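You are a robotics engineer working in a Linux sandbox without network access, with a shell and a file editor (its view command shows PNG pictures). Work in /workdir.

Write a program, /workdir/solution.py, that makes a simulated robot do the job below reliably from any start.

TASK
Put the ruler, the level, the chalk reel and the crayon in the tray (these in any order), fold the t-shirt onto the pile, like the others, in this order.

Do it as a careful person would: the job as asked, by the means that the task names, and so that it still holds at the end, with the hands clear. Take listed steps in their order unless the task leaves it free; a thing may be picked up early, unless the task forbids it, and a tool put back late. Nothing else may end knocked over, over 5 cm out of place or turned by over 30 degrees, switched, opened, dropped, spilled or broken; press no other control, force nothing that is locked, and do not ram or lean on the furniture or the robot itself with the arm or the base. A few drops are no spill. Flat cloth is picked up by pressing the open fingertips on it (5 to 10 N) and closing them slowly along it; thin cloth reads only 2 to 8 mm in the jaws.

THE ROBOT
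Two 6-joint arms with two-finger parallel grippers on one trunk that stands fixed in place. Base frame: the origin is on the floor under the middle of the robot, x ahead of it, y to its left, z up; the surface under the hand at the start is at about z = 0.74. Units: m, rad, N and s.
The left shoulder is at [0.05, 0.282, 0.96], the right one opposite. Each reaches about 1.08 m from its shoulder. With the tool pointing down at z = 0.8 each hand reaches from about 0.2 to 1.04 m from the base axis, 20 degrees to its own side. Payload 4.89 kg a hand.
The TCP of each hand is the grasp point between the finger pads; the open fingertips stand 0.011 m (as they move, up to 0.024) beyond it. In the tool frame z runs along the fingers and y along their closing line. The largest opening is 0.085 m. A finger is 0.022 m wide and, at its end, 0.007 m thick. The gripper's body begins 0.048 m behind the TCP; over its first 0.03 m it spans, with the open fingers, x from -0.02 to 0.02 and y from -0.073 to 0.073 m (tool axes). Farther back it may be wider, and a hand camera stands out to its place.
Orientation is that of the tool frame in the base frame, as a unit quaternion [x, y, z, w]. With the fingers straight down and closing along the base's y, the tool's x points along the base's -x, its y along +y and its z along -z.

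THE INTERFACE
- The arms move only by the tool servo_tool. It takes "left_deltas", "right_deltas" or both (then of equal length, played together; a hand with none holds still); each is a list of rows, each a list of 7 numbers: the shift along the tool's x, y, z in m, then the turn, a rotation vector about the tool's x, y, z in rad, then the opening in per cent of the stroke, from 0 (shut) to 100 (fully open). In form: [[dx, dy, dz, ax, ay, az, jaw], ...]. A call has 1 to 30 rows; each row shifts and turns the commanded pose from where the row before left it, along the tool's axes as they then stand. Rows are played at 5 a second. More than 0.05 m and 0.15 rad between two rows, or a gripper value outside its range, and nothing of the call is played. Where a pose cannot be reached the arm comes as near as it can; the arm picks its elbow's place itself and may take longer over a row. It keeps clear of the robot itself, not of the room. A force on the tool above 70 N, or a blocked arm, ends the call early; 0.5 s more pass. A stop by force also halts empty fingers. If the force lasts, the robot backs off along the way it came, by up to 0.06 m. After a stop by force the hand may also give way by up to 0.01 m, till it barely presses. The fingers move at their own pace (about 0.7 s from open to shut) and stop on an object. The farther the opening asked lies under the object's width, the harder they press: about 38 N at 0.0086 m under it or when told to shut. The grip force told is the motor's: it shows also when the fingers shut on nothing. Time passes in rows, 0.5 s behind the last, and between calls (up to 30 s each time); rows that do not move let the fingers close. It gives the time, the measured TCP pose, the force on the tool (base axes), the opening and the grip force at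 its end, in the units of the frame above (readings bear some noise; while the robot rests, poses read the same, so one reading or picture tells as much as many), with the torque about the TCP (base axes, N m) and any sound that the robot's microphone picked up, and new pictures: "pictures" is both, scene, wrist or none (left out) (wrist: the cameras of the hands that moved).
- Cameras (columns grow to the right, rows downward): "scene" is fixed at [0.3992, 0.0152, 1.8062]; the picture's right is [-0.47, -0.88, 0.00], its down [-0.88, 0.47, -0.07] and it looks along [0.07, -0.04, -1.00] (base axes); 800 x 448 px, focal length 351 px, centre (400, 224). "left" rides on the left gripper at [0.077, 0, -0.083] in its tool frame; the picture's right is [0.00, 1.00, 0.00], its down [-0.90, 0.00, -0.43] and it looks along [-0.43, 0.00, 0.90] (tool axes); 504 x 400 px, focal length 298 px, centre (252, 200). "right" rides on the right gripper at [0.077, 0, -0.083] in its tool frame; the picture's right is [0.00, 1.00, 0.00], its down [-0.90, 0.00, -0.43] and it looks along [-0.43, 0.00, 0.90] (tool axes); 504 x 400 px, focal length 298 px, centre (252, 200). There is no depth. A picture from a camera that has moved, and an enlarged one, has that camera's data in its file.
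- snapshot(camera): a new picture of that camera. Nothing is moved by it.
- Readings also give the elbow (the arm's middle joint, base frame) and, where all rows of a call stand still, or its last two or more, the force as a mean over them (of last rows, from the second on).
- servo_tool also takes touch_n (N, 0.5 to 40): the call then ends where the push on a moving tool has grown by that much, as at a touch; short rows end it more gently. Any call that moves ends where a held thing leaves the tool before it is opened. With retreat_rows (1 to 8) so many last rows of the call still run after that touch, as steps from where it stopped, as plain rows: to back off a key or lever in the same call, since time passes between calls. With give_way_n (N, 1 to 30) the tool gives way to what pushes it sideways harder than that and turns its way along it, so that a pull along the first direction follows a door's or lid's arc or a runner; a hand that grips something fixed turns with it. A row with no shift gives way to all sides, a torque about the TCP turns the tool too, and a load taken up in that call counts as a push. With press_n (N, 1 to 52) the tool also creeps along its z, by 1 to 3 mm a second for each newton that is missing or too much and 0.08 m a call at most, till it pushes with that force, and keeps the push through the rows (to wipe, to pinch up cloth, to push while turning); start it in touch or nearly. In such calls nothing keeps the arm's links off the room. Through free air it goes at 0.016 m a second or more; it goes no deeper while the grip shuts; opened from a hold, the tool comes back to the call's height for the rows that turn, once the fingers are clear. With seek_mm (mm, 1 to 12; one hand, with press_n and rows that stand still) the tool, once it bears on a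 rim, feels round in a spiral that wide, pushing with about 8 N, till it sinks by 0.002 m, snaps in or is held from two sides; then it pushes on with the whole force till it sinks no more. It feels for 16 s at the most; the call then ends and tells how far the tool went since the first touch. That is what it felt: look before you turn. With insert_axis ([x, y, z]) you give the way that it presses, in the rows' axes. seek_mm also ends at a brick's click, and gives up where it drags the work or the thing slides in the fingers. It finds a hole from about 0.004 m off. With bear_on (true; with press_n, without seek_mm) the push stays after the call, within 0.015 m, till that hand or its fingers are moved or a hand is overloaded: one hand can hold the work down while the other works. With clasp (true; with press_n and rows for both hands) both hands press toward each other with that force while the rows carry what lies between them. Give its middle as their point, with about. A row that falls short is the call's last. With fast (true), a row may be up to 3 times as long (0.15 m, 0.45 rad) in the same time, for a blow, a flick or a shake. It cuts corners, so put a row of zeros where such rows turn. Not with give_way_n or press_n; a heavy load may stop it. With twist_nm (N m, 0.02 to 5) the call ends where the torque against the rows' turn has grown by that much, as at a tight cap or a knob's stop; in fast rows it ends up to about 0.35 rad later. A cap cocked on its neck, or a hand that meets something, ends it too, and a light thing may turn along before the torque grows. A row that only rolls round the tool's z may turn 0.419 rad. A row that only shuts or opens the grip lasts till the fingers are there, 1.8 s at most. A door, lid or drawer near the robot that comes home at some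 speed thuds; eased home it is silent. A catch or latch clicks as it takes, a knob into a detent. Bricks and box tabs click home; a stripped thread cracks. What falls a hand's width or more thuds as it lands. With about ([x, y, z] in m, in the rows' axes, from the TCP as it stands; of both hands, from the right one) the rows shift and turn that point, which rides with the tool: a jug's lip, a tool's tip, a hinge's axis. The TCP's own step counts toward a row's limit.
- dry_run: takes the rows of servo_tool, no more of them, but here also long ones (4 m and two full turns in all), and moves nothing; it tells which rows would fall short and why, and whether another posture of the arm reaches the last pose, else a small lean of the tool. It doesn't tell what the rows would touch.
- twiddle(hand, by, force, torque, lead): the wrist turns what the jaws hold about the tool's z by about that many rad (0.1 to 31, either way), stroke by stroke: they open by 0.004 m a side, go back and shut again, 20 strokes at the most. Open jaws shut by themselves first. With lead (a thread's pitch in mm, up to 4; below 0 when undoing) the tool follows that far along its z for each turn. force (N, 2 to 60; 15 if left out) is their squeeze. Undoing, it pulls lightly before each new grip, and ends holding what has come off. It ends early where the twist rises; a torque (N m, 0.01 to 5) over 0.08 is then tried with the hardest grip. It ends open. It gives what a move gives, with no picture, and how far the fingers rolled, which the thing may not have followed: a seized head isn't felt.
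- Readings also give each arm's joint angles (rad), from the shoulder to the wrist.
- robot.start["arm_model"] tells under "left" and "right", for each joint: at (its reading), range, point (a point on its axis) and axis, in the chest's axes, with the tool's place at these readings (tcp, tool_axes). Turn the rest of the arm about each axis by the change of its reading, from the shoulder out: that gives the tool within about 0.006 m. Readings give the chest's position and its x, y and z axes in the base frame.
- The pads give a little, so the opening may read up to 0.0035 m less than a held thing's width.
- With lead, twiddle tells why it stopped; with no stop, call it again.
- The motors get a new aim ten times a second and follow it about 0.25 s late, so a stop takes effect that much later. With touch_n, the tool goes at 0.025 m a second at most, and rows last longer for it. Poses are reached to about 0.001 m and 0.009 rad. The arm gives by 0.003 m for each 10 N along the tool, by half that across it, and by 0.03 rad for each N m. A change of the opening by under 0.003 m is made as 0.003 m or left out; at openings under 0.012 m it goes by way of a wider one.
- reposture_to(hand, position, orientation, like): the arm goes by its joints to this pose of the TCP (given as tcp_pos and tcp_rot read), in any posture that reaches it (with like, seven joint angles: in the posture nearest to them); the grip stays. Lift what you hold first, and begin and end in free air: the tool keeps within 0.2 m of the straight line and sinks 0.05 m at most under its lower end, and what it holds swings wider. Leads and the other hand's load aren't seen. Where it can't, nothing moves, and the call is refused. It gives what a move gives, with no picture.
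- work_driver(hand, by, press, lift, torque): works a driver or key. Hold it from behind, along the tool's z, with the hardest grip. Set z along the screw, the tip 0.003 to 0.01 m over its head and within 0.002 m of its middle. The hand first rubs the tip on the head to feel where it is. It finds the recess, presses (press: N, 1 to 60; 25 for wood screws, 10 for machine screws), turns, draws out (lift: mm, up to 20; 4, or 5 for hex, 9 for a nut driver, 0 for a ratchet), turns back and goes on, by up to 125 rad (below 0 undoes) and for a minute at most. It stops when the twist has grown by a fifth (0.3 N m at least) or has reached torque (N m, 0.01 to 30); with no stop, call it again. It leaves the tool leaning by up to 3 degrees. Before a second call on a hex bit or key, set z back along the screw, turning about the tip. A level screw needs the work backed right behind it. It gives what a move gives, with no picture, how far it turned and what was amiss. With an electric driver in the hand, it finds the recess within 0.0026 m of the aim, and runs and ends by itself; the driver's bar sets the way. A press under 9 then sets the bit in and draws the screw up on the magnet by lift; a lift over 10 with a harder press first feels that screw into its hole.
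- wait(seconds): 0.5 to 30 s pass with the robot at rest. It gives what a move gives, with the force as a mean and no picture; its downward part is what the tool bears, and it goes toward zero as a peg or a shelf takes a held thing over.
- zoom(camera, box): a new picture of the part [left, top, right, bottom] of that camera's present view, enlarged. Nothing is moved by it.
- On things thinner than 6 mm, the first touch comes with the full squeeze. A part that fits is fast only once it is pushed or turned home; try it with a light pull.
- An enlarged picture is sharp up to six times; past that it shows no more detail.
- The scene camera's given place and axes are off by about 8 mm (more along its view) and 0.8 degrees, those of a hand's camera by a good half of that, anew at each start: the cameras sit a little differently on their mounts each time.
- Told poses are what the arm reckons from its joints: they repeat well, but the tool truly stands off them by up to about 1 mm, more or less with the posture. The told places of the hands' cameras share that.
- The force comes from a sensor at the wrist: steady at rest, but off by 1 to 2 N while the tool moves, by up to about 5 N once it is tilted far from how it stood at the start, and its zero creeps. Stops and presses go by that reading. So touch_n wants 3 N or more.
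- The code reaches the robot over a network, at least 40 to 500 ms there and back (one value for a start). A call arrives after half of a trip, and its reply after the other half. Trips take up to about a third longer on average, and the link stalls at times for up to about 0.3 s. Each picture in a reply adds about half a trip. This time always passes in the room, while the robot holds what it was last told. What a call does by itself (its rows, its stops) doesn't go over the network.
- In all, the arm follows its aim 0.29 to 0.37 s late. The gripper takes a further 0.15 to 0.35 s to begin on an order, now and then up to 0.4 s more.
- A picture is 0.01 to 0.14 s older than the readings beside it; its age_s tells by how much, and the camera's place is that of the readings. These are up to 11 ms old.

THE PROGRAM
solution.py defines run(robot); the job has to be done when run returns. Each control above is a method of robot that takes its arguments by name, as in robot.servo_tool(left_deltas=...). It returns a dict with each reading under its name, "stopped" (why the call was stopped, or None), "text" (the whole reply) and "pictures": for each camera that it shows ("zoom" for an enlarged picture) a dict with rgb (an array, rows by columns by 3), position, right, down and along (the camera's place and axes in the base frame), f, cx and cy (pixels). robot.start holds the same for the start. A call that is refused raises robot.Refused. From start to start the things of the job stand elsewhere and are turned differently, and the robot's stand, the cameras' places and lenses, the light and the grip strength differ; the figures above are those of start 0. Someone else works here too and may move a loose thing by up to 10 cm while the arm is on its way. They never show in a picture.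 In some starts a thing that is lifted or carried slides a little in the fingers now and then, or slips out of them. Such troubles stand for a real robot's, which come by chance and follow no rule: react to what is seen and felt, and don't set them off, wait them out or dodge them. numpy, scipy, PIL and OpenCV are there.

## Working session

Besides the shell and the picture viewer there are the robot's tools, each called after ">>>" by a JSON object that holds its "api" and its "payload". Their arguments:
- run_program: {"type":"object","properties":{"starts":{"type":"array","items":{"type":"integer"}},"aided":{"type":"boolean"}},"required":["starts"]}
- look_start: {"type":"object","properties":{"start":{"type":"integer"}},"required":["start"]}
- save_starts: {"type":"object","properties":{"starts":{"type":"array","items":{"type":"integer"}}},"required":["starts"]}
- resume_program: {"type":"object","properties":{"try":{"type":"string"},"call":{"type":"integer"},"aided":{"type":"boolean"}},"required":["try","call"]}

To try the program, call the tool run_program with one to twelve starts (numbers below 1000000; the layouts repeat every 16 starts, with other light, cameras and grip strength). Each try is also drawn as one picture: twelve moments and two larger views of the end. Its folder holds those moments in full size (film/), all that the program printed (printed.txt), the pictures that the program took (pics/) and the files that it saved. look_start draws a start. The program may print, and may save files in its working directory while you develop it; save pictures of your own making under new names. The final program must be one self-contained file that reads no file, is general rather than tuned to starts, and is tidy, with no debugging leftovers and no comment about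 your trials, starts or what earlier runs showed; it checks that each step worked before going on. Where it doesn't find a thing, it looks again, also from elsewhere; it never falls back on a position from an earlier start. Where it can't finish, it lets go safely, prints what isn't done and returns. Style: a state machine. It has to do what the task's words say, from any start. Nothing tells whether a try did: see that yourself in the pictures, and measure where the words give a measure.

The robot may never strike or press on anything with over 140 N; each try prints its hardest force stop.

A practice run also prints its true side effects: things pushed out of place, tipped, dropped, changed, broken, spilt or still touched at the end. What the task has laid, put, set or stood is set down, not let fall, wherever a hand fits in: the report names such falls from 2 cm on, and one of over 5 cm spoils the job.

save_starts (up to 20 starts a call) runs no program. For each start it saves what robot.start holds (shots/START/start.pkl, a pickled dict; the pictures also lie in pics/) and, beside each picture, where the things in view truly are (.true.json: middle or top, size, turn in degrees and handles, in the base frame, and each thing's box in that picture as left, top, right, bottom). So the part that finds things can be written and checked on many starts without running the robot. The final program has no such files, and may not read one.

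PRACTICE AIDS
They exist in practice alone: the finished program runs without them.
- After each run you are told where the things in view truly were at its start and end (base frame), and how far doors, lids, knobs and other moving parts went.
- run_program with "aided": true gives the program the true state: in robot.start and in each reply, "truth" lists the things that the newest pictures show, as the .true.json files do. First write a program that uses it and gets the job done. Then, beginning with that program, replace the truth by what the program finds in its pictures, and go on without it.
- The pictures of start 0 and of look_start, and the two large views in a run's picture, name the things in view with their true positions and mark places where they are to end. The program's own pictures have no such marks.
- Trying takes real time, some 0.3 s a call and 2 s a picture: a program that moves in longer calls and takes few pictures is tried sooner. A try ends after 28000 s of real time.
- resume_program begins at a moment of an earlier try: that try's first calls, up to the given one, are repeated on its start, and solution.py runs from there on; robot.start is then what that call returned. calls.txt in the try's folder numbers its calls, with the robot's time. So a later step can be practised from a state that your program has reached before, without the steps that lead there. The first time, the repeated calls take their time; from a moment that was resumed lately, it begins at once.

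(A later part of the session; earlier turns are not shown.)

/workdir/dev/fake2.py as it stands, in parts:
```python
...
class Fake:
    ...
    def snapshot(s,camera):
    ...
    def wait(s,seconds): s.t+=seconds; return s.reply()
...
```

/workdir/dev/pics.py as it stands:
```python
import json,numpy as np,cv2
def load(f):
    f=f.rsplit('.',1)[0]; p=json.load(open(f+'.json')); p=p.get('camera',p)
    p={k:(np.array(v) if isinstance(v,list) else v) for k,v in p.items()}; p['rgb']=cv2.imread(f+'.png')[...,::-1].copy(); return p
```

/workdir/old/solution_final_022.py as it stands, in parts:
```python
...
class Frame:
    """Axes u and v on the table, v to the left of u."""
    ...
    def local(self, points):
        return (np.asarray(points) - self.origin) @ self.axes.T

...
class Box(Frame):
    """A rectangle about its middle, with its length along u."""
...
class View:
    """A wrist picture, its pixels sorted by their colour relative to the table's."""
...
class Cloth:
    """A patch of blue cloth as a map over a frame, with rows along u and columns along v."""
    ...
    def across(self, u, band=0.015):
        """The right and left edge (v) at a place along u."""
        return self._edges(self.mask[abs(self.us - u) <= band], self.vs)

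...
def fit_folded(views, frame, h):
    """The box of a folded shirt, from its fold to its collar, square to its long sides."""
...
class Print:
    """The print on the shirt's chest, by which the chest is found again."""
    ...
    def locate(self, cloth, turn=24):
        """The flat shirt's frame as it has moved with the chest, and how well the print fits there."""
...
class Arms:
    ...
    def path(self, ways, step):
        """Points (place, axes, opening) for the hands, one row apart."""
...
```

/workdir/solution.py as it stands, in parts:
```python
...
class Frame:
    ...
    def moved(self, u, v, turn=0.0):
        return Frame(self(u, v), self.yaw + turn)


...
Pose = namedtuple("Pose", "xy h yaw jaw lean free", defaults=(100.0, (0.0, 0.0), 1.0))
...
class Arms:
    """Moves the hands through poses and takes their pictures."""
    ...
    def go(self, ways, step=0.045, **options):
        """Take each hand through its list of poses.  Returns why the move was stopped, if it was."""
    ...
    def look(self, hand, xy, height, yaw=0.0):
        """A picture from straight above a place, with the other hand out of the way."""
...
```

View /workdir/v/a.png

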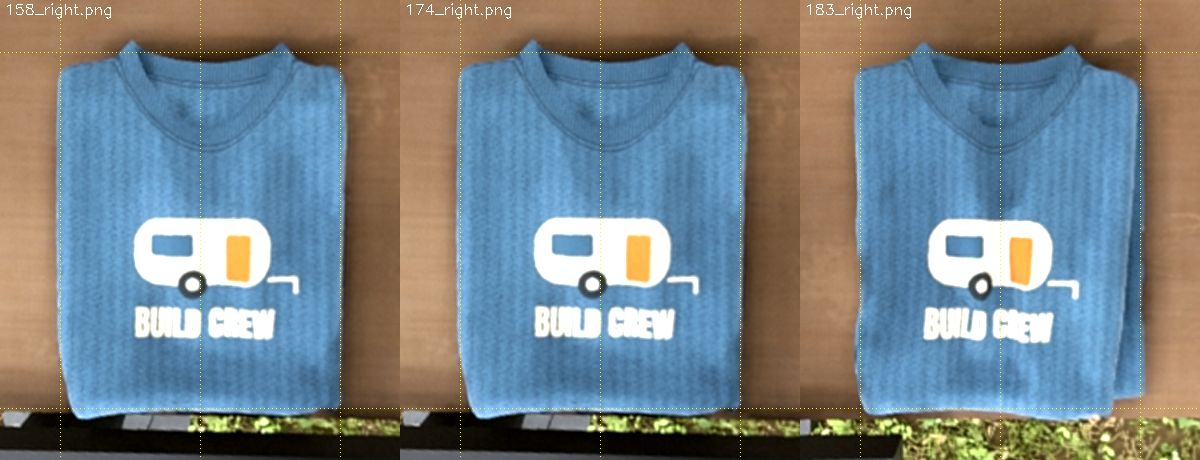

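View /workdir/v/b.png

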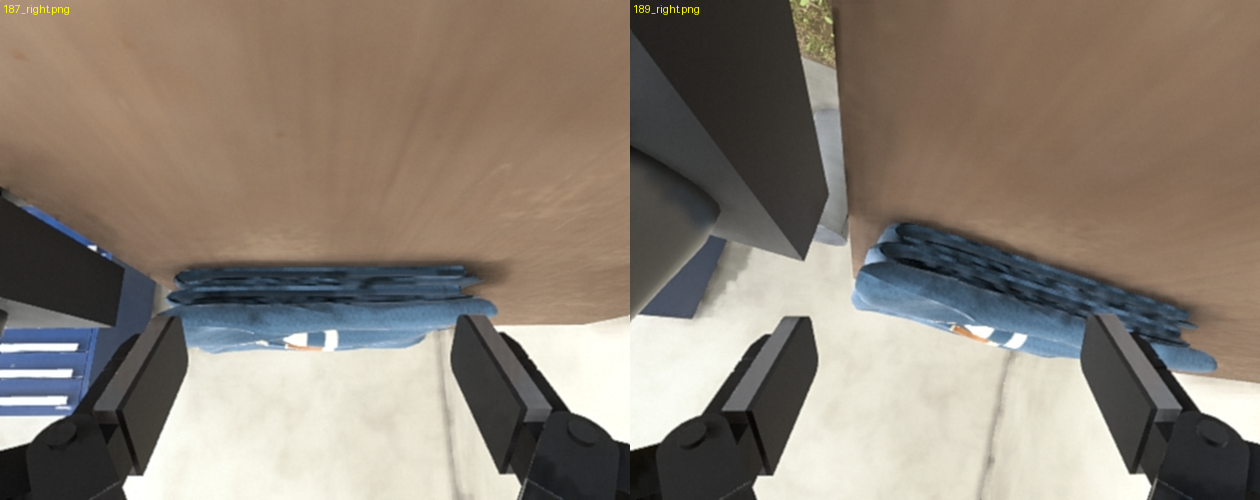

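```bash
cd /workdir && cat > dev/pilestate.py <<'E'
"""pilestate.py RUNDIR : the program's pile frames, recomputed from the saved pictures"""
import sys,glob; sys.path.insert(0,'/workdir/dev')
import numpy as np, importlib.util
from pics import load
sp=importlib.util.spec_from_file_location('S','/workdir/old/solution_final_022.py'); S=importlib.util.module_from_spec(sp); sp.loader.exec_module(S)
def state(d):
    fs=sorted(glob.glob(d+'/pics/*_right.png'))[1:]; num=lambda f:int(f.split('/')[-1][:3])
    k=[i for i in range(1,len(fs)) if num(fs[i])-num(fs[i-1])==1][0]
    P=[load(f) for f in fs]
    g=P[k-1]['position'][:2]
    a,b=(S.fit_folded([S.View(P[i])],S.Frame(g,0),0.025)[0] for i in (k-2,k-1))
    err=S.Frame((0,0),85).local(a.origin-b.origin)/2
    home=S.Box((a.origin+b.origin)/2,(a.yaw+b.yaw)/2,(a.length+b.length)/2,(a.width+b.width)/2)
    V=lambda p,yaw=-90:S.View(p,offset=-np.r_[S.Frame((0,0),yaw)(*err),0])
    pr=S.Print(S.Cloth([V(P[k],-95)],home,0.04,(0.3,0.3),g))
    loc=lambda p,pr,h:(lambda G:pr.locate(S.Cloth([V(p)],G,h,(0.3,0.3),G.origin)))(S.Frame(p['position'][:2]-(0,0.02),0))[0]
    p0,p1=loc(P[-5],pr,0.04),loc(P[-4],pr,0.04)
    pr2=S.Print(S.Cloth([V(P[-3])],p1,0.06,(0.3,0.3),p1.origin))
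    p2=loc(P[-2],pr2,0.06)
    out=S.Cloth([V(P[-2])],p2,0.025,(0.3,0.3),p2.origin)
    clear=0.028+max(out.across(u).max() for u in (-0.05,0.05))
    r=lambda x:[round(float(v),5) for v in x]
    return dict(home=r([*home.origin,home.yaw,home.length,home.width]),pile=r([*p2.origin,p2.yaw]),twist=round(p1.yaw-p0.yaw,2),clear=round(float(clear),4),err=r(err))
if __name__=='__main__':
    for d in sys.argv[1:]: print(d.split('start')[-1],state(d))
E
python3 dev/pilestate.py runs/027_start* 
```

```text
12350 {'home': [0.43893, -0.81434, 0.71155, 0.349, 0.274], 'pile': [0.43225, -0.27275, 1.5], 'twist': 2.0, 'clear': 0.181, 'err': [-0.00736, -0.00493]}
20015 {'home': [0.39, -0.76417, 0.24607, 0.356, 0.279], 'pile': [0.3886, -0.228, 0.0], 'twist': 0.0, 'clear': 0.185, 'err': [0.00359, -0.00019]}
3004 {'home': [0.3898, -0.66359, 1.00516, 0.357, 0.281], 'pile': [0.382, -0.22539, 3.0], 'twist': 3.5, 'clear': 0.185, 'err': [0.00121, -0.0014]}
3005 {'home': [0.49116, -0.76427, 0.85526, 0.35786, 0.281], 'pile': [0.4854, -0.236, 3.5], 'twist': 3.5, 'clear': 0.183, 'err': [0.00389, -0.00382]}
3006 {'home': [0.44041, -0.81292, 0.76238, 0.357, 0.2795], 'pile': [0.4354, -0.27103, 2.5], 'twist': 2.5, 'clear': 0.187, 'err': [-0.00336, -0.00281]}Traceback (most recent call last):
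  File "/workdir/dev/pilestate.py", line 25, in <module>
    for d in sys.argv[1:]: print(d.split('start')[-1],state(d))
                                                      ~~~~~^^^
  File "/workdir/dev/pilestate.py", line 8, in state
    k=[i for i in range(1,len(fs)) if num(fs[i])-num(fs[i-1])==1][0]
      ~~~~~~~~~~~~~~~~~~~~~~~~~~~~~~~~~~~~~~~~~~~~~~~~~~~~~~~~~~~^^^
IndexError: list index out of range
```

```bash
cd /workdir && ls runs/027_start3007/pics/*_right.png | xargs -n1 basename | tr '\n' ' '; python3 dev/pilestate.py runs/027_start7772; python3 dev/rect.py 2>/dev/null; python3 - <<'E'
import json
for n in (174,183): print(json.load(open(f'/workdir/runs/027_start7772/pics/{n}_right.json')))
E
```

```text
000_right.png 073_right.png 076_right.png 078_right.png 081_right.png 083_right.png 085_right.png 101_right.png 104_right.png 121_right.png 131_right.png 145_right.png 163_right.png 172_right.png 7772 {'home': [0.3882, -0.66353, 0.7358, 0.357, 0.279], 'pile': [0.38281, -0.2152, 2.5], 'twist': 2.5, 'clear': 0.179, 'err': [-0.00261, 0.00027]}
{'position': [0.3829, -0.1972, 1.3195], 'right': [1.0, -0.0047, -0.0043], 'down': [-0.0036, -0.9742, 0.226], 'along': [-0.0052, -0.226, -0.9742], 'f': 297.6, 'cx': 252.0, 'cy': 200.0, 'age_s': 0.049}
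{'position': [0.3864, -0.6423, 1.3202], 'right': [1.0, -0.0008, -0.0039], 'down': [0.0001, -0.9742, 0.2253], 'along': [-0.004, -0.2253, -0.9742], 'f': 297.6, 'cx': 252.0, 'cy': 200.0, 'age_s': 0.043}
```

```bash
cd /workdir && cat > dev/push.py <<'E'

def run(robot):
    import json
    arms = Arms(robot)
    arms.aim[RIGHT] = Pose((0, 0), 0, -90)
    arms.aim[LEFT] = Pose((0, 0), 0, -90)
    pile, goal, twist, clear, touching = Frame(ST["pile"][:2], ST["pile"][2]), Frame(ST["home"][:2], ST["home"][2]), ST["twist"], ST["clear"], ST["home"][4] / 2 + 0.008

    def pose(frame, v, h=-0.008):
        frame = frame.moved(0, 0, -twist)
        return Pose(frame(0, v), h, frame.yaw - 90)

    def tell(tag):
        r = arms.reading
        print(tag, "t %.1f" % r["time"], np.round(r["right_tcp_pos"], 4), "F", np.round(r["right_force"], 1), r["stopped"])
        T = r.get("truth") or []
        p = [t for t in T if t["name"].startswith("folded")]
        for t in T:
            if t["name"] == "blue t-shirt":
                y = p[0]["centre"][1] if p else r["right_tcp_pos"][1] - touching
                print("   pile", [(q["centre"], q["yaw"]) for q in p], "rel y: centre %.3f neck %.3f" % (t["centre"][1] - y, t["neck"][1] - y),
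                      "own", [round(c[1] - y, 3) for c in t["own_corners"]], "corners", sorted(round(c[1] - y, 3) for c in t["corners"]), t["top_z"])
    tell("start")
    P = dict(pictures="wrist")
    arms.go({RIGHT: [pose(pile, clear, 0.13), pose(pile, clear, 0.06)]}, **P); tell("above")
    arms.go({RIGHT: [pose(pile, clear)]}, touch_n=6, **P); tell("down")
    arms.go({RIGHT: [pose(pile, touching + 0.005)]}, 0.008, **P); tell("near")
    PUSH(arms, pose, pile, goal, touching, tell, P)
    reached = Frame(arms.pose(RIGHT).xy, goal.yaw).moved(0, -touching)
    arms.go({RIGHT: [pose(reached, touching + 0.025)]}, 0.025, **P); tell("back")
    arms.go({RIGHT: [arms.pose(RIGHT)._replace(h=0.13)]}, **P); tell("up")
    arms.look(RIGHT, reached(0, 0.02), 0.58, -90)
E
cat > dev/p0.py <<'E'
ST={'home': [0.3882, -0.66353, 0.7358, 0.357, 0.279], 'pile': [0.38281, -0.2152, 2.5], 'twist': 2.5, 'clear': 0.179}
def PUSH(arms, pose, pile, goal, touching, tell, P):
    arms.go({RIGHT: [pose(goal, touching)]}, 0.025, **P); tell("pushed")
E
cat old/solution_final_022.py dev/push.py dev/p0.py > solution.py
```

```text
(no output)
```

>>> {"api": "resume_program", "payload": {"try": "027_start7772", "call": 141, "aided": true}}

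```text
start 7772: the program ran to its end; ended at 337 s after 8 calls; force stops 0; side effects: none; picture: runs/029_start7772/film.png
truly, at the start (base frame, m): ruler middle [0.265, 0.253, 0.748], turned 83.0 degrees; tray top [0.535, 0.246, 0.744], turned 76.0 degrees; level middle [0.36, 0.356, 0.749], turned 93.0 degrees; chalk reel middle [0.346, 0.25, 0.755], turned -171.0 degrees; crayon middle [0.306, 0.151, 0.748], turned -13.0 degrees; blue t-shirt middle [0.585, -0.219, 0.742], its own corners (two of the hem, then the upper outer ends) [[0.205, 0.01, 0.742], [0.231, -0.487, 0.742], [0.786, -0.571, 0.741], [0.748, 0.152, 0.742]], the middle of its top edge [0.898, -0.203, 0.742], 100% lying open; tray middle [0.535, 0.246, 0.76], turned -104.0 degrees
truly, at the end (base frame, m): ruler middle [0.568, 0.239, 0.752], turned 74.0 degrees; tray top [0.538, 0.246, 0.744], turned 76.0 degrees; level middle [0.525, 0.229, 0.753], turned 78.0 degrees; chalk reel middle [0.492, 0.28, 0.759], turned 76.0 degrees; crayon middle [0.607, 0.231, 0.752], turned -104.0 degrees; blue t-shirt middle [0.369, -0.668, 0.791], its own corners (two of the hem, then the upper outer ends) [[0.515, -0.633, 0.781], [0.501, -0.711, 0.781], [0.433, -0.643, 0.799], [0.417, -0.708, 0.78]], the middle of its top edge [0.551, -0.681, 0.781], 29% lying open; tray middle [0.538, 0.246, 0.76], turned -104.0 degrees
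start t 316.8 [ 0.3831 -0.2544  1.2218] F [-0.6  0.4 -0.2] None
   pile [] rel y: centre 0.186 neck 0.185 own [0.231, 0.151, 0.215, 0.149] corners [0.05, 0.056, 0.302, 0.33] 0.823
above t 320.0 [ 0.3845 -0.035   0.8249] F [-0.5 -0.5 -0.1] None
   pile [([0.388, -0.217, 0.769], -87.0), ([0.402, -0.216, 0.749], -89.0)] rel y: centre 0.001 neck 0.000 own [0.046, -0.034, 0.03, -0.036] corners [-0.135, -0.129, 0.117, 0.145] 0.823
down t 323.7 [ 0.3828 -0.0368  0.756 ] F [0.  0.2 0. ] None
   pile [([0.388, -0.217, 0.769], -87.0), ([0.402, -0.216, 0.749], -89.0)] rel y: centre 0.001 neck 0.000 own [0.046, -0.034, 0.03, -0.036] corners [-0.135, -0.129, 0.117, 0.145] 0.823
near t 325.5 [ 0.383  -0.0625  0.7555] F [-0.7  0.8 -0.1] None
   pile [([0.388, -0.217, 0.769], -87.0), ([0.402, -0.216, 0.749], -89.0)] rel y: centre 0.001 neck 0.000 own [0.046, -0.034, 0.03, -0.036] corners [-0.135, -0.129, 0.117, 0.146] 0.823
pushed t 330.3 [ 0.3923 -0.5164  0.7576] F [-0.9  4.1  3.3] None
   pile [([0.402, -0.671, 0.749], -93.0), ([0.386, -0.669, 0.769], -91.0)] rel y: centre 0.004 neck -0.010 own [0.039, -0.04, 0.028, -0.037] corners [-0.144, -0.115, 0.131, 0.136] 0.823
back t 331.7 [ 0.3998 -0.4918  0.7556] F [-0.6  0.  -0.6] None
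   pile [([0.402, -0.671, 0.749], -93.0), ([0.386, -0.67, 0.769], -91.0)] rel y: centre 0.003 neck -0.010 own [0.038, -0.04, 0.028, -0.037] corners [-0.144, -0.115, 0.13, 0.136] 0.823
up t 333.5 [ 0.3995 -0.4915  0.8939] F [-0.5  0.6 -0.7] None
   pile [([0.386, -0.67, 0.769], -91.0), ([0.402, -0.671, 0.749], -93.0)] rel y: centre 0.002 neck -0.011 own [0.037, -0.041, 0.027, -0.038] corners [-0.145, -0.116, 0.129, 0.135] 0.823
```

```bash
cd /workdir && python3 - <<'E'
import json,glob
for f in sorted(glob.glob('/workdir/runs/029_start7772/pics/*_right.json'))[-1:]: print(json.load(open(f)))
for f in sorted(glob.glob('/workdir/runs/027_start7772/pics/*_right.json'))[-6:]: print(f[-14:],json.load(open(f))['position'])
E
cat runs/029_start7772/calls.txt | tail -9; python3 dev/pilestate.py runs/027_start7772; python3 - <<'E'
import sys; sys.path.insert(0,'/workdir/dev')
import re
src=open('/workdir/dev/pilestate.py').read().replace("    r=lambda x","    print([(p.origin,p.yaw) for p in (p0,p1,p2)])\n    r=lambda x")
sys.argv=['x','/workdir/runs/027_start7772']; exec(src)
E
```

```text
{'position': [0.3934, -0.6447, 1.3199], 'right': [1.0, -0.0043, -0.0018], 'down': [-0.0039, -0.9748, 0.2231], 'along': [-0.0028, -0.2231, -0.9748], 'f': 297.6, 'cx': 252.0, 'cy': 200.0, 'age_s': 0.023}
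117_right.json [0.659, -0.2161, 1.2904]
134_right.json [0.3876, -0.6443, 1.3203]
143_right.json [0.3875, -0.2051, 1.3207]
158_right.json [0.3831, -0.197, 1.319]
174_right.json [0.3829, -0.1972, 1.3195]
183_right.json [0.3864, -0.6423, 1.3202]
141 316.8 s snapshot
142 320.0 s servo_tool
143 323.7 s servo_tool
144 325.5 s servo_tool
145 330.3 s servo_tool
146 331.7 s servo_tool
147 333.5 s servo_tool
148 336.3 s servo_tool
149 336.5 s snapshot
7772 {'home': [0.3882, -0.66353, 0.7358, 0.357, 0.279], 'pile': [0.38281, -0.2152, 2.5], 'twist': 2.5, 'clear': 0.179, 'err': [-0.00261, 0.00027]}
[(array([ 0.3876, -0.6643]), 0.0), (array([ 0.38306761, -0.215284  ]), 2.5), (array([ 0.38281276, -0.2152019 ]), 2.5)]
7772 {'home': [0.3882, -0.66353, 0.7358, 0.357, 0.279], 'pile': [0.38281, -0.2152, 2.5], 'twist': 2.5, 'clear': 0.179, 'err': [-0.00261, 0.00027]}
```

```bash
cd /workdir && python3 - <<'E'
import sys,glob,json; sys.path.insert(0,'/workdir/dev')
from pilestate import state
import numpy as np
for d in sorted(glob.glob('runs/02[27]_start*')):
    try: s=state(d)
    except IndexError: continue
    P=[json.load(open(f))['position'] for f in sorted(glob.glob(d+'/pics/*_right.json'))]
    print(d[-10:],'twist',s['twist'],'pile yaw',s['pile'][2],'home yaw %.1f'%s['home'][2],'end cam - home: x %+.1f y %+.1f mm'%(1000*(P[-1][0]-s['home'][0]),1000*(P[-1][1]-0.02-s['home'][1])),'=> twist %.1f'%(1000*(P[-1][0]-s['home'][0]+0.0007)/2.57))
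E
grep -n "twist" solution.py
```

```text
_start2000 twist 2.5 pile yaw 2.5 home yaw 0.9 end cam - home: x -1.7 y +0.4 mm => twist -0.4
_start2001 twist 0.0 pile yaw 0.0 home yaw 0.5 end cam - home: x +1.8 y +0.6 mm => twist 1.0
_start2002 twist 2.0 pile yaw 2.5 home yaw 0.7 end cam - home: x +5.5 y +0.6 mm => twist 2.4
_start2003 twist 1.5 pile yaw 1.5 home yaw 0.6 end cam - home: x +3.1 y -1.7 mm => twist 1.5
_start2004 twist 2.0 pile yaw 2.5 home yaw 0.7 end cam - home: x +2.2 y -1.7 mm => twist 1.1
_start2005 twist 0.0 pile yaw 0.0 home yaw 0.3 end cam - home: x -2.7 y -0.0 mm => twist -0.8
_start2006 twist 0.0 pile yaw 0.0 home yaw 0.0 end cam - home: x +2.4 y +0.2 mm => twist 1.2
_start2007 twist 0.0 pile yaw 0.0 home yaw 0.4 end cam - home: x -4.2 y +0.5 mm => twist -1.4
_start2008 twist 2.5 pile yaw 3.0 home yaw 0.6 end cam - home: x -0.5 y -3.2 mm => twist 0.1
_start2010 twist 0.0 pile yaw 0.0 home yaw 0.3 end cam - home: x +0.8 y +0.4 mm => twist 0.6
_start2011 twist 2.0 pile yaw 2.0 home yaw 0.8 end cam - home: x +0.7 y -0.0 mm => twist 0.6
start12350 twist 2.0 pile yaw 1.5 home yaw 0.7 end cam - home: x +3.5 y +1.1 mm => twist 1.6
start20015 twist 0.0 pile yaw 0.0 home yaw 0.2 end cam - home: x +0.7 y -1.1 mm => twist 0.5
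_start3004 twist 3.5 pile yaw 3.0 home yaw 1.0 end cam - home: x +8.1 y -1.0 mm => twist 3.4
_start3005 twist 3.5 pile yaw 3.5 home yaw 0.9 end cam - home: x +4.9 y +0.8 mm => twist 2.2
_start3006 twist 2.5 pile yaw 2.5 home yaw 0.8 end cam - home: x +2.6 y -2.7 mm => twist 1.3
start31417 twist 2.5 pile yaw 3.0 home yaw 0.7 end cam - home: x +2.7 y -0.7 mm => twist 1.3
_start4515 twist 2.0 pile yaw 2.5 home yaw 0.5 end cam - home: x -5.1 y -1.8 mm => twist -1.7
start50003 twist 1.5 pile yaw 1.5 home yaw 0.7 end cam - home: x +4.1 y -0.4 mm => twist 1.9
_start7772 twist 2.5 pile yaw 2.5 home yaw 0.7 end cam - home: x -1.8 y +1.2 mm => twist -0.4
start77770 twist 2.0 pile yaw 1.5 home yaw 0.5 end cam - home: x -0.6 y +0.9 mm => twist 0.0
_start9101 twist 2.0 pile yaw 2.5 home yaw 0.6 end cam - home: x -0.4 y +0.0 mm => twist 0.1
654:        self.collar = self.fold = self.lower_half = self.sleeve_y = self.twist = 0.0
745:            frame = frame.moved(0, 0, -self.twist)
767:                self.twist = np.clip(self.twist + self.pile.yaw - goal.yaw, -5, 5)
944:    pile, goal, twist, clear, touching = Frame(ST["pile"][:2], ST["pile"][2]), Frame(ST["home"][:2], ST["home"][2]), ST["twist"], ST["clear"], ST["home"][4] / 2 + 0.008
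947:        frame = frame.moved(0, 0, -twist)
970:ST={'home': [0.3882, -0.66353, 0.7358, 0.357, 0.279], 'pile': [0.38281, -0.2152, 2.5], 'twist': 2.5, 'clear': 0.179}
```

```bash
cd /workdir && cat > dev/p0.py <<'E'
ST={'home': [0.3815, -0.6620, 0.7358, 0.357, 0.279], 'pile': [0.38281, -0.2152, 2.5], 'twist': 2.0, 'clear': 0.179}
def PUSH(arms, pose, pile, goal, touching, tell, P):
    arms.go({RIGHT: [pose(goal, touching)]}, 0.025, pictures="wrist"); tell("pushed")
E
cat old/solution_final_022.py dev/push.py dev/p0.py | sed 's/P = dict(pictures="wrist")/P = {}/' > solution.py
```

```text
(no output)
```

>>> {"api": "resume_program", "payload": {"try": "027_start7772", "call": 141, "aided": true}}

```text
start 7772: the program ran to its end; ended at 336 s after 8 calls; force stops 0; side effects: none; picture: runs/030_start7772/film.png
truly, at the start (base frame, m): ruler middle [0.265, 0.253, 0.748], turned 83.0 degrees; tray top [0.535, 0.246, 0.744], turned 76.0 degrees; level middle [0.36, 0.356, 0.749], turned 93.0 degrees; chalk reel middle [0.346, 0.25, 0.755], turned -171.0 degrees; crayon middle [0.306, 0.151, 0.748], turned -13.0 degrees; blue t-shirt middle [0.585, -0.219, 0.742], its own corners (two of the hem, then the upper outer ends) [[0.205, 0.01, 0.742], [0.231, -0.487, 0.742], [0.786, -0.571, 0.741], [0.748, 0.152, 0.742]], the middle of its top edge [0.898, -0.203, 0.742], 100% lying open; tray middle [0.535, 0.246, 0.76], turned -104.0 degrees
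truly, at the end (base frame, m): ruler middle [0.568, 0.239, 0.752], turned 74.0 degrees; tray top [0.538, 0.246, 0.744], turned 76.0 degrees; level middle [0.525, 0.229, 0.753], turned 78.0 degrees; chalk reel middle [0.492, 0.28, 0.759], turned 76.0 degrees; crayon middle [0.607, 0.231, 0.752], turned -104.0 degrees; blue t-shirt middle [0.367, -0.667, 0.791], its own corners (two of the hem, then the upper outer ends) [[0.513, -0.63, 0.781], [0.499, -0.709, 0.781], [0.431, -0.642, 0.799], [0.415, -0.707, 0.78]], the middle of its top edge [0.55, -0.679, 0.781], 29% lying open; tray middle [0.538, 0.246, 0.76], turned -104.0 degrees
start t 316.8 [ 0.3831 -0.2544  1.2218] F [-0.6  0.4 -0.2] None
   pile [] rel y: centre 0.186 neck 0.185 own [0.231, 0.151, 0.215, 0.149] corners [0.05, 0.056, 0.302, 0.33] 0.823
above t 320.0 [ 0.3828 -0.0354  0.8251] F [-0.8 -0.4 -0.3] None
   pile [([0.388, -0.217, 0.769], -87.0), ([0.402, -0.216, 0.749], -89.0)] rel y: centre 0.001 neck 0.000 own [0.046, -0.034, 0.03, -0.036] corners [-0.135, -0.129, 0.117, 0.145] 0.823
down t 323.6 [ 0.3821 -0.0361  0.7553] F [-0.2  0.8  0. ] None
   pile [([0.388, -0.217, 0.769], -87.0), ([0.402, -0.216, 0.749], -89.0)] rel y: centre 0.001 neck 0.000 own [0.046, -0.034, 0.03, -0.036] corners [-0.135, -0.129, 0.117, 0.145] 0.823
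near t 325.2 [ 0.3816 -0.0625  0.7562] F [-0.7  0.7 -0.5] None
   pile [([0.388, -0.217, 0.769], -87.0), ([0.402, -0.216, 0.749], -89.0)] rel y: centre 0.001 neck 0.000 own [0.046, -0.034, 0.03, -0.036] corners [-0.135, -0.129, 0.117, 0.146] 0.823
pushed t 329.9 [ 0.3858 -0.5143  0.7596] F [-0.1  3.1  0.3] None
   pile [([0.4, -0.668, 0.749], -92.0), ([0.384, -0.667, 0.769], -91.0)] rel y: centre 0.001 neck -0.011 own [0.038, -0.041, 0.026, -0.039] corners [-0.145, -0.119, 0.126, 0.135] 0.823
back t 331.3 [ 0.3912 -0.4896  0.7553] F [-0.1 -0.1 -0.9] None
   pile [([0.4, -0.668, 0.749], -92.0), ([0.384, -0.667, 0.769], -91.0)] rel y: centre 0.001 neck -0.011 own [0.038, -0.041, 0.026, -0.039] corners [-0.145, -0.119, 0.126, 0.135] 0.823
up t 333.0 [ 0.3915 -0.4897  0.8936] F [-0.7  0.6 -0.6] None
   pile [([0.384, -0.667, 0.769], -91.0), ([0.4, -0.668, 0.749], -92.0)] rel y: centre 0.000 neck -0.012 own [0.037, -0.042, 0.025, -0.04] corners [-0.146, -0.12, 0.125, 0.134] 0.823
```

```bash
cd /workdir && cat > solution.py <<'E'
import json
import numpy as np
def run(robot):
    print(robot.start["text"])
    r = robot.snapshot(camera="right")
    for t in r["truth"]:
        if "shirt" in t["name"]:
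            print(json.dumps(t))
E
```

```text
(no output)
```

>>> {"api": "resume_program", "payload": {"try": "027_start7772", "call": 145, "aided": true}}

```text
start 7772: the program ran to its end; ended at 331 s after 1 calls; force stops 0; side effects: shirt is still touched; picture: runs/031_start7772/film.png
truly, at the start (base frame, m): ruler middle [0.265, 0.253, 0.748], turned 83.0 degrees; tray top [0.535, 0.246, 0.744], turned 76.0 degrees; level middle [0.36, 0.356, 0.749], turned 93.0 degrees; chalk reel middle [0.346, 0.25, 0.755], turned -171.0 degrees; crayon middle [0.306, 0.151, 0.748], turned -13.0 degrees; blue t-shirt middle [0.585, -0.219, 0.742], its own corners (two of the hem, then the upper outer ends) [[0.205, 0.01, 0.742], [0.231, -0.487, 0.742], [0.786, -0.571, 0.741], [0.748, 0.152, 0.742]], the middle of its top edge [0.898, -0.203, 0.742], 100% lying open; tray middle [0.535, 0.246, 0.76], turned -104.0 degrees
truly, at the end (base frame, m): ruler middle [0.568, 0.239, 0.752], turned 74.0 degrees; tray top [0.538, 0.246, 0.744], turned 76.0 degrees; level middle [0.525, 0.229, 0.753], turned 78.0 degrees; chalk reel middle [0.492, 0.28, 0.759], turned 76.0 degrees; crayon middle [0.607, 0.231, 0.752], turned -104.0 degrees; blue t-shirt middle [0.371, -0.652, 0.791], its own corners (two of the hem, then the upper outer ends) [[0.518, -0.618, 0.781], [0.505, -0.692, 0.781], [0.436, -0.624, 0.8], [0.419, -0.706, 0.78]], the middle of its top edge [0.555, -0.657, 0.781], 27% lying open; folded blue t-shirt middle [0.405, -0.667, 0.749], turned -90.0 degrees; folded blue t-shirt middle [0.389, -0.669, 0.769], turned -89.0 degrees; tray middle [0.538, 0.246, 0.76], turned -104.0 degrees
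time: 330.5
left_tcp_pos: [0.4492, 0.45, 1.0639]
left_tcp_rot: [0.708, 0.706, 0.001, -0.001]
left_force: [-0.4, 0.2, 0.0]
left_moment: [-0.04, -0.05, 0.0]
left_opening: 0.0853
left_grip_force: 0.0
left_joint angles: [-0.426, -0.288, 0.0, 2.016, 1.73, 1.573, -1.998]
left_elbow: [-0.0472, 0.3641, 1.3681]
right_tcp_pos: [0.3841, -0.5158, 0.7552]
right_tcp_rot: [0.702, 0.713, 0.001, -0.001]
right_force: [0.2, 2.8, 1.1]
right_moment: [-0.03, 0.05, -0.02]
right_opening: 0.0853
right_grip_force: 0.7
right_joint angles: [-0.696, 0.236, 0.0, 2.618, 2.854, 1.569, 0.859]
right_elbow: [0.1409, -0.4781, 1.3731]
right joints allow a turn about the tool's z of: [2.094, -3.84]
chest position: [0.0, 0.0001, 0.96]
chest axes: [[1.0, -0.0001, 0.0001], [0.0001, 1.0, -0.0001], [-0.0001, 0.0001, 1.0]]
{"name": "blue t-shirt", "centre": [0.371, -0.652, 0.791], "corners": [[0.204, -0.761, 0.803], [0.533, -0.794, 0.794], [0.541, -0.514, 0.79], [0.211, -0.527, 0.797]], "top_z": 0.818, "own_corners": [[0.518, -0.618, 0.781], [0.505, -0.692, 0.781], [0.436, -0.624, 0.8], [0.419, -0.706, 0.78]], "lies_open": 0.27, "neck": [0.555, -0.657, 0.781]}
{"name": "folded blue t-shirt", "centre": [0.405, -0.667, 0.749], "size": [0.286, 0.372, 0.02], "yaw": -90.0, "tilt": 0, "foot_top_z": [0.736, 0.762]}
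{"name": "folded blue t-shirt", "centre": [0.389, -0.669, 0.769], "size": [0.286, 0.372, 0.02], "yaw": -89.0, "tilt": 0, "foot_top_z": [0.76, 0.779]}
```

```bash
cd /workdir && cat > dev/push144.py <<'E'

def run(robot):
    arms = Arms(robot)
    arms.aim[RIGHT] = Pose((0, 0), 0, -90)
    arms.aim[LEFT] = Pose((0, 0), 0, -90)
    goal, twist, touching = Frame((0.3882, -0.66353), 0.7358), 1.5, 0.279 / 2 + 0.008

    def pose(frame, v, h=-0.008):
        frame = frame.moved(0, 0, -twist)
        return Pose(frame(0, v), h, frame.yaw - 90)

    def tell(tag):
        r = arms.reading
        print(tag, "t %.2f" % r["time"], np.round(r["right_tcp_pos"], 4), "F", np.round(r["right_force"], 1), r["stopped"])
        T = r.get("truth") or []
        p = [t for t in T if t["name"].startswith("folded")]
        for t in T:
            if t["name"] == "blue t-shirt":
                y = max(p, key=lambda q: q["centre"][2])["centre"][1] if p else r["right_tcp_pos"][1] - touching
                print("   pile", [(q["centre"], q["yaw"]) for q in p], "rel y: centre %.3f neck %.3f" % (t["centre"][1] - y, t["neck"][1] - y),
                      "own", [round(c[1] - y, 3) for c in t["own_corners"]], "corners", sorted(round(c[1] - y, 3) for c in t["corners"]), t["top_z"])
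    tell("start")
    PUSH(robot, arms, pose, goal, touching, tell)
E
cat > dev/p0.py <<'E'
def PUSH(robot, arms, pose, goal, touching, tell):
    arms.go({RIGHT: [pose(goal, touching)]}, 0.025, pictures="wrist"); tell("pushed")
E
cat old/solution_final_022.py dev/push144.py dev/p0.py > solution.py
```

```text
(no output)
```

>>> {"api": "resume_program", "payload": {"try": "027_start7772", "call": 144, "aided": true}}

```text
start 7772: the program ran to its end; ended at 331 s after 1 calls; force stops 0; side effects: shirt is still touched; picture: runs/032_start7772/film.png
truly, at the start (base frame, m): ruler middle [0.265, 0.253, 0.748], turned 83.0 degrees; tray top [0.535, 0.246, 0.744], turned 76.0 degrees; level middle [0.36, 0.356, 0.749], turned 93.0 degrees; chalk reel middle [0.346, 0.25, 0.755], turned -171.0 degrees; crayon middle [0.306, 0.151, 0.748], turned -13.0 degrees; blue t-shirt middle [0.585, -0.219, 0.742], its own corners (two of the hem, then the upper outer ends) [[0.205, 0.01, 0.742], [0.231, -0.487, 0.742], [0.786, -0.571, 0.741], [0.748, 0.152, 0.742]], the middle of its top edge [0.898, -0.203, 0.742], 100% lying open; tray middle [0.535, 0.246, 0.76], turned -104.0 degrees
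truly, at the end (base frame, m): ruler middle [0.568, 0.239, 0.752], turned 74.0 degrees; tray top [0.538, 0.246, 0.744], turned 76.0 degrees; level middle [0.525, 0.229, 0.753], turned 78.0 degrees; chalk reel middle [0.492, 0.28, 0.759], turned 76.0 degrees; crayon middle [0.607, 0.231, 0.752], turned -104.0 degrees; blue t-shirt middle [0.371, -0.669, 0.791], its own corners (two of the hem, then the upper outer ends) [[0.517, -0.633, 0.781], [0.503, -0.712, 0.781], [0.435, -0.644, 0.799], [0.419, -0.709, 0.78]], the middle of its top edge [0.554, -0.681, 0.781], 29% lying open; folded blue t-shirt middle [0.404, -0.669, 0.749], turned -92.0 degrees; folded blue t-shirt middle [0.388, -0.668, 0.769], turned -91.0 degrees; tray middle [0.538, 0.246, 0.76], turned -104.0 degrees
start t 325.80 [ 0.3806 -0.0651  0.7562] F [-0.5  1.1 -0.4] None
   pile [([0.388, -0.218, 0.769], -88.0), ([0.403, -0.217, 0.749], -89.0)] rel y: centre 0.001 neck -0.001 own [0.046, -0.034, 0.03, -0.036] corners [-0.136, -0.129, 0.118, 0.145] 0.823
pushed t 330.50 [ 0.388  -0.5152  0.7557] F [-0.1  2.3 -0.2] None
   pile [([0.404, -0.669, 0.749], -92.0), ([0.388, -0.668, 0.769], -91.0)] rel y: centre -0.001 neck -0.013 own [0.035, -0.044, 0.024, -0.041] corners [-0.147, -0.121, 0.125, 0.132] 0.823
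```

```bash
cd /workdir && sed -i 's/0.7358), 1.5,/0.7358), 0.0,/' dev/push144.py && cat old/solution_final_022.py dev/push144.py dev/p0.py > solution.py
```

```text
(no output)
```

>>> {"api": "resume_program", "payload": {"try": "027_start7772", "call": 144, "aided": true}}

```text
start 7772: the program ran to its end; ended at 331 s after 1 calls; force stops 0; side effects: shirt is still touched; picture: runs/033_start7772/film.png
truly, at the start (base frame, m): ruler middle [0.265, 0.253, 0.748], turned 83.0 degrees; tray top [0.535, 0.246, 0.744], turned 76.0 degrees; level middle [0.36, 0.356, 0.749], turned 93.0 degrees; chalk reel middle [0.346, 0.25, 0.755], turned -171.0 degrees; crayon middle [0.306, 0.151, 0.748], turned -13.0 degrees; blue t-shirt middle [0.585, -0.219, 0.742], its own corners (two of the hem, then the upper outer ends) [[0.205, 0.01, 0.742], [0.231, -0.487, 0.742], [0.786, -0.571, 0.741], [0.748, 0.152, 0.742]], the middle of its top edge [0.898, -0.203, 0.742], 100% lying open; tray middle [0.535, 0.246, 0.76], turned -104.0 degrees
truly, at the end (base frame, m): ruler middle [0.568, 0.239, 0.752], turned 74.0 degrees; tray top [0.538, 0.246, 0.744], turned 76.0 degrees; level middle [0.525, 0.229, 0.753], turned 78.0 degrees; chalk reel middle [0.492, 0.28, 0.759], turned 76.0 degrees; crayon middle [0.607, 0.231, 0.752], turned -104.0 degrees; blue t-shirt middle [0.376, -0.67, 0.791], its own corners (two of the hem, then the upper outer ends) [[0.521, -0.629, 0.781], [0.51, -0.708, 0.781], [0.44, -0.643, 0.799], [0.426, -0.709, 0.78]], the middle of its top edge [0.56, -0.676, 0.781], 29% lying open; folded blue t-shirt middle [0.409, -0.667, 0.749], turned -90.0 degrees; folded blue t-shirt middle [0.394, -0.668, 0.769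], turned -89.0 degrees; tray middle [0.538, 0.246, 0.76], turned -104.0 degrees
start t 325.80 [ 0.3806 -0.0651  0.7562] F [-0.5  1.1 -0.4] None
   pile [([0.388, -0.218, 0.769], -88.0), ([0.403, -0.217, 0.749], -89.0)] rel y: centre 0.001 neck -0.001 own [0.046, -0.034, 0.03, -0.036] corners [-0.136, -0.129, 0.118, 0.145] 0.823
pushed t 330.50 [ 0.3845 -0.5155  0.7557] F [-1.   4.2  4.3] None
   pile [([0.409, -0.667, 0.749], -90.0), ([0.394, -0.668, 0.769], -89.0)] rel y: centre -0.002 neck -0.008 own [0.039, -0.04, 0.025, -0.04] corners [-0.143, -0.126, 0.119, 0.137] 0.823
```

```bash
cd /workdir && cat > dev/p0.py <<'E'
def PUSH(robot, arms, pose, goal, touching, tell):
    start, end = arms.pose(RIGHT), pose(goal, touching)
    for k, (w, step) in enumerate([(6, 0.025), (0, 0.025), (3, 0.025), (0, 0.045), (3, 0.045)]):
        if w: robot.wait(seconds=w)
        s = (k + 1) / 5
        arms.go({RIGHT: [end._replace(xy=(1 - s) * start.xy + s * end.xy)]}, step, pictures="wrist"); tell(f"wait {w} step {step}")
E
cat old/solution_final_022.py dev/push144.py dev/p0.py > solution.py
```

```text
(no output)
```

>>> {"api": "resume_program", "payload": {"try": "027_start7772", "call": 144, "aided": true}}

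```text
start 7772: the program ran to its end; ended at 348 s after 8 calls; force stops 0; side effects: shirt is still touched; picture: runs/034_start7772/film.png
truly, at the start (base frame, m): ruler middle [0.265, 0.253, 0.748], turned 83.0 degrees; tray top [0.535, 0.246, 0.744], turned 76.0 degrees; level middle [0.36, 0.356, 0.749], turned 93.0 degrees; chalk reel middle [0.346, 0.25, 0.755], turned -171.0 degrees; crayon middle [0.306, 0.151, 0.748], turned -13.0 degrees; blue t-shirt middle [0.585, -0.219, 0.742], its own corners (two of the hem, then the upper outer ends) [[0.205, 0.01, 0.742], [0.231, -0.487, 0.742], [0.786, -0.571, 0.741], [0.748, 0.152, 0.742]], the middle of its top edge [0.898, -0.203, 0.742], 100% lying open; tray middle [0.535, 0.246, 0.76], turned -104.0 degrees
truly, at the end (base frame, m): ruler middle [0.568, 0.239, 0.752], turned 74.0 degrees; tray top [0.538, 0.246, 0.744], turned 76.0 degrees; level middle [0.525, 0.229, 0.753], turned 78.0 degrees; chalk reel middle [0.492, 0.28, 0.759], turned 76.0 degrees; crayon middle [0.607, 0.231, 0.752], turned -104.0 degrees; blue t-shirt middle [0.373, -0.673, 0.791], its own corners (two of the hem, then the upper outer ends) [[0.518, -0.632, 0.781], [0.507, -0.711, 0.781], [0.437, -0.645, 0.799], [0.423, -0.711, 0.78]], the middle of its top edge [0.556, -0.68, 0.781], 29% lying open; folded blue t-shirt middle [0.406, -0.669, 0.749], turned -90.0 degrees; folded blue t-shirt middle [0.39, -0.67, 0.769], turned -89.0 degrees; tray middle [0.538, 0.246, 0.76], turned -104.0 degrees
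start t 325.80 [ 0.3806 -0.0651  0.7562] F [-0.5  1.1 -0.4] None
   pile [([0.388, -0.218, 0.769], -88.0), ([0.403, -0.217, 0.749], -89.0)] rel y: centre 0.001 neck -0.001 own [0.046, -0.034, 0.03, -0.036] corners [-0.136, -0.129, 0.118, 0.145] 0.823
wait 6 step 0.025 t 334.20 [ 0.3805 -0.1554  0.7569] F [-1.   3.7  2.8] None
   pile [([0.4, -0.307, 0.749], -90.0), ([0.385, -0.308, 0.769], -89.0)] rel y: centre 0.001 neck -0.006 own [0.042, -0.038, 0.028, -0.037] corners [-0.14, -0.125, 0.121, 0.14] 0.823
wait 0 step 0.025 t 336.00 [ 0.3832 -0.2454  0.7559] F [-0.6  3.8  3.3] None
   pile [([0.402, -0.397, 0.749], -90.0), ([0.386, -0.398, 0.769], -89.0)] rel y: centre -0.001 neck -0.007 own [0.04, -0.039, 0.026, -0.039] corners [-0.142, -0.126, 0.12, 0.138] 0.823
wait 3 step 0.025 t 341.60 [ 0.3837 -0.3355  0.7561] F [0.1 3.7 1.8] None
   pile [([0.404, -0.486, 0.749], -90.0), ([0.389, -0.488, 0.769], -89.0)] rel y: centre -0.002 neck -0.006 own [0.04, -0.039, 0.026, -0.04] corners [-0.141, -0.128, 0.117, 0.139] 0.823
wait 0 step 0.045 t 343.20 [ 0.3847 -0.4261  0.7556] F [ 0.2  2.2 -1. ] None
   pile [([0.404, -0.578, 0.749], -90.0), ([0.388, -0.579, 0.769], -89.0)] rel y: centre -0.002 neck -0.008 own [0.039, -0.04, 0.025, -0.041] corners [-0.143, -0.127, 0.118, 0.137] 0.823
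wait 3 step 0.045 t 348.30 [ 0.3865 -0.5166  0.7569] F [-0.1  2.9  0.7] None
   pile [([0.406, -0.668, 0.749], -90.0), ([0.39, -0.67, 0.769], -89.0)] rel y: centre -0.002 neck -0.009 own [0.038, -0.041, 0.025, -0.041] corners [-0.144, -0.127, 0.119, 0.137] 0.823
```

```bash
cd /workdir && cp old/solution_final_022.py solution.py && cat > dev/endsig.py <<'E'
import sys,glob; sys.path.insert(0,'/workdir/dev')
import numpy as np, importlib.util
from pics import load
from multiprocessing import Pool
sp=importlib.util.spec_from_file_location('S','/workdir/old/solution_final_022.py'); S=importlib.util.module_from_spec(sp); sp.loader.exec_module(S)
def one(d):
    try:
        fs=sorted(glob.glob(d+'/pics/*_right.png')); a,e=load(fs[-2]),load(fs[-1]); va,ve=S.View(a),S.View(e)
        if abs(a['position'][1]-e['position'][1])<0.2: return d+' no push'
        A=S.Frame(a['position'][:2]-(0,0.02),0); E=S.Frame(e['position'][:2]-(0,0.02),0)
        ca,ce=S.Cloth([va],A,0.06,(0.3,0.3),A.origin),S.Cloth([ve],E,0.06,(0.3,0.3),E.origin)
        f,fit=S.Print(ca).locate(ce)
        c2=S.Cloth([ve],f,0.06,(0.3,0.3),f.origin)
        us=(-0.14,-0.05,0.05,0.12)
        dd=np.array([c2.across(u)-ca.across(u) for u in us])*1000
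        return '%-22s fit %.2f shift vs felt %+3.0f %+3.0f mm yaw %+.1f  right edge %s left edge %s'%(d[5:],fit,*(1000*E.local(f.origin)),f.yaw,dd[:,0].round().astype(int),dd[:,1].round().astype(int))
    except Exception as x: return d+' '+repr(x)
if __name__=='__main__':
    ds=[d for r in sys.argv[1:] for d in sorted(glob.glob(f'runs/{r}_*'))]
    for l in Pool(4).map(one,ds): print(l)
E
python3 dev/endsig.py 012 013 017 018 019 020 021 022 027
```

```text
runs/012_start0 no push
runs/012_start1 no push
runs/012_start11 no push
runs/012_start12 no push
runs/012_start13 no push
runs/012_start14 no push
runs/012_start15 no push
runs/012_start2 no push
runs/012_start4 no push
runs/012_start7 no push
runs/012_start8 no push
runs/012_start9 no push
runs/013_start16 NotSeen("the shirt's front is not in view")
runs/013_start18 NotSeen("the shirt's front is not in view")
runs/013_start19 NotSeen("the shirt's front is not in view")
runs/013_start21 NotSeen("the shirt's front is not in view")
runs/013_start22 NotSeen("the shirt's front is not in view")
runs/013_start23 NotSeen("the shirt's front is not in view")
runs/013_start24 no push
runs/013_start26 NotSeen("the shirt's front is not in view")
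runs/013_start27 no push
runs/013_start29 IndexError('list index out of range')
runs/013_start30 NotSeen("the shirt's front is not in view")
runs/013_start31 NotSeen("the shirt's front is not in view")
runs/017_start107 NotSeen("the shirt's front is not in view")
runs/017_start111 NotSeen("the shirt's front is not in view")
runs/017_start114 NotSeen("the shirt's front is not in view")
runs/017_start116 NotSeen("the shirt's front is not in view")
runs/017_start119 NotSeen("the shirt's front is not in view")
runs/017_start120 NotSeen("the shirt's front is not in view")
runs/017_start124 NotSeen("the shirt's front is not in view")
runs/017_start133 NotSeen("the shirt's front is not in view")
runs/017_start134 NotSeen("the shirt's front is not in view")
runs/017_start141 NotSeen("the shirt's front is not in view")
runs/017_start145 NotSeen("the shirt's front is not in view")
runs/017_start153 NotSeen("the shirt's front is not in view")
runs/018_start19 NotSeen("the shirt's front is not in view")
runs/018_start21 no push
runs/018_start22 NotSeen("the shirt's front is not in view")
runs/018_start26 no push
runs/019_start18 NotSeen("the shirt's front is not in view")
019_start22            fit 0.99 shift vs felt  -8  +6 mm yaw +0.0  right edge [-2  0  2  2] left edge [-6 -2 80 76]
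runs/019_start26 NotSeen("the shirt's front is not in view")
runs/019_start30 NotSeen("the shirt's front is not in view")
runs/020_start18 no push
runs/020_start19 NotSeen("the shirt's front is not in view")
runs/020_start24 NotSeen("the shirt's front is not in view")
runs/020_start26 no push
runs/020_start27 NotSeen("the shirt's front is not in view")
runs/020_start29 no push
runs/021_start18 NotSeen("the shirt's front is not in view")
runs/021_start26 NotSeen("the shirt's front is not in view")
runs/021_start29 NotSeen("the shirt's front is not in view")
022_start2000          fit 0.99 shift vs felt  -2 -10 mm yaw -2.0  right edge [2 2 4 4] left edge [-2 -4 -8  0]
022_start2001          fit 0.99 shift vs felt  -2  -2 mm yaw +0.0  right edge [ 2  2  0 -2] left edge [ 0 -4 -6 -4]
022_start2002          fit 0.99 shift vs felt  -8  -6 mm yaw -3.0  right edge [0 0 4 2] left edge [-4 -4 -2  2]
022_start2003          fit 0.99 shift vs felt  -6 -10 mm yaw -1.5  right edge [0 2 0 0] left edge [ 0 -4 -6  4]
022_start2004          fit 0.99 shift vs felt  -6  -4 mm yaw -2.0  right edge [0 2 4 2] left edge [-2 -2  0  2]
022_start2005          fit 0.99 shift vs felt  -2  -8 mm yaw -2.5  right edge [0 0 2 2] left edge [-2 -2  0  2]
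022_start2006          fit 0.99 shift vs felt  -6  -6 mm yaw -2.0  right edge [-2  2  2  2] left edge [-2 -2  2  4]
022_start2007          fit 0.99 shift vs felt  -2  -6 mm yaw -2.0  right edge [0 2 2 2] left edge [ 0 -4  0  2]
022_start2008          fit 0.99 shift vs felt  -4  -4 mm yaw -1.5  right edge [2 2 4 2] left edge [ 0 -4 -4  0]
022_start2009          fit 0.99 shift vs felt -14  -5 mm yaw -4.0  right edge [-2  0  2  2] left edge [-2 -4 -2  0]
022_start2010          fit 0.99 shift vs felt  -4 -12 mm yaw -2.0  right edge [0 2 0 0] left edge [-4 -2  0  2]
022_start2011          fit 0.99 shift vs felt  -2  -8 mm yaw -1.0  right edge [ 0  0  0 -2] left edge [ 0 -6 -4  0]
027_start12350         fit 0.99 shift vs felt  -7 -10 mm yaw -4.0  right edge [2 0 4 4] left edge [ 0 -2  0  0]
027_start20015         fit 0.99 shift vs felt  -4  -4 mm yaw -1.5  right edge [ 0  0  0 -2] left edge [ 0 -4 -4  0]
027_start3004          fit 0.99 shift vs felt -18  -3 mm yaw -4.5  right edge [ 2  0  2 -2] left edge [ 0 -4 -4 -2]
027_start3005          fit 0.99 shift vs felt  -9  -9 mm yaw -4.5  right edge [0 2 2 4] left edge [ 0 -2 -2  2]
027_start3006          fit 0.98 shift vs felt -10  -3 mm yaw -3.0  right edge [ 2  2  0 -2] left edge [ 0 -4 -2  0]
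027_start3007          fit 0.99 shift vs felt  -4 -10 mm yaw -2.5  right edge [0 2 2 4] left edge [ 0 -4 -2  0]
027_start31417         fit 0.99 shift vs felt  -6  -4 mm yaw -3.5  right edge [0 2 2 0] left edge [-2 -4 -2  0]
027_start4515          fit 0.99 shift vs felt  -2  -8 mm yaw -1.5  right edge [ 2  2 -2  0] left edge [-2 -2 -4 -2]
027_start50003         fit 0.99 shift vs felt -11  -9 mm yaw -3.5  right edge [0 0 0 0] left edge [-2 -2 -2  0]
027_start7772          fit 0.94 shift vs felt  -3 +10 mm yaw -4.5  right edge [-22 -12  -8  -2] left edge [-10 -14  -8  -2]
027_start77770         fit 0.99 shift vs felt  -4  -8 mm yaw -1.5  right edge [2 0 0 2] left edge [ 0 -2 -2  0]
027_start9101          fit 0.99 shift vs felt  -2  -8 mm yaw -2.5  right edge [2 2 4 4] left edge [-2 -2 -2  0]
```

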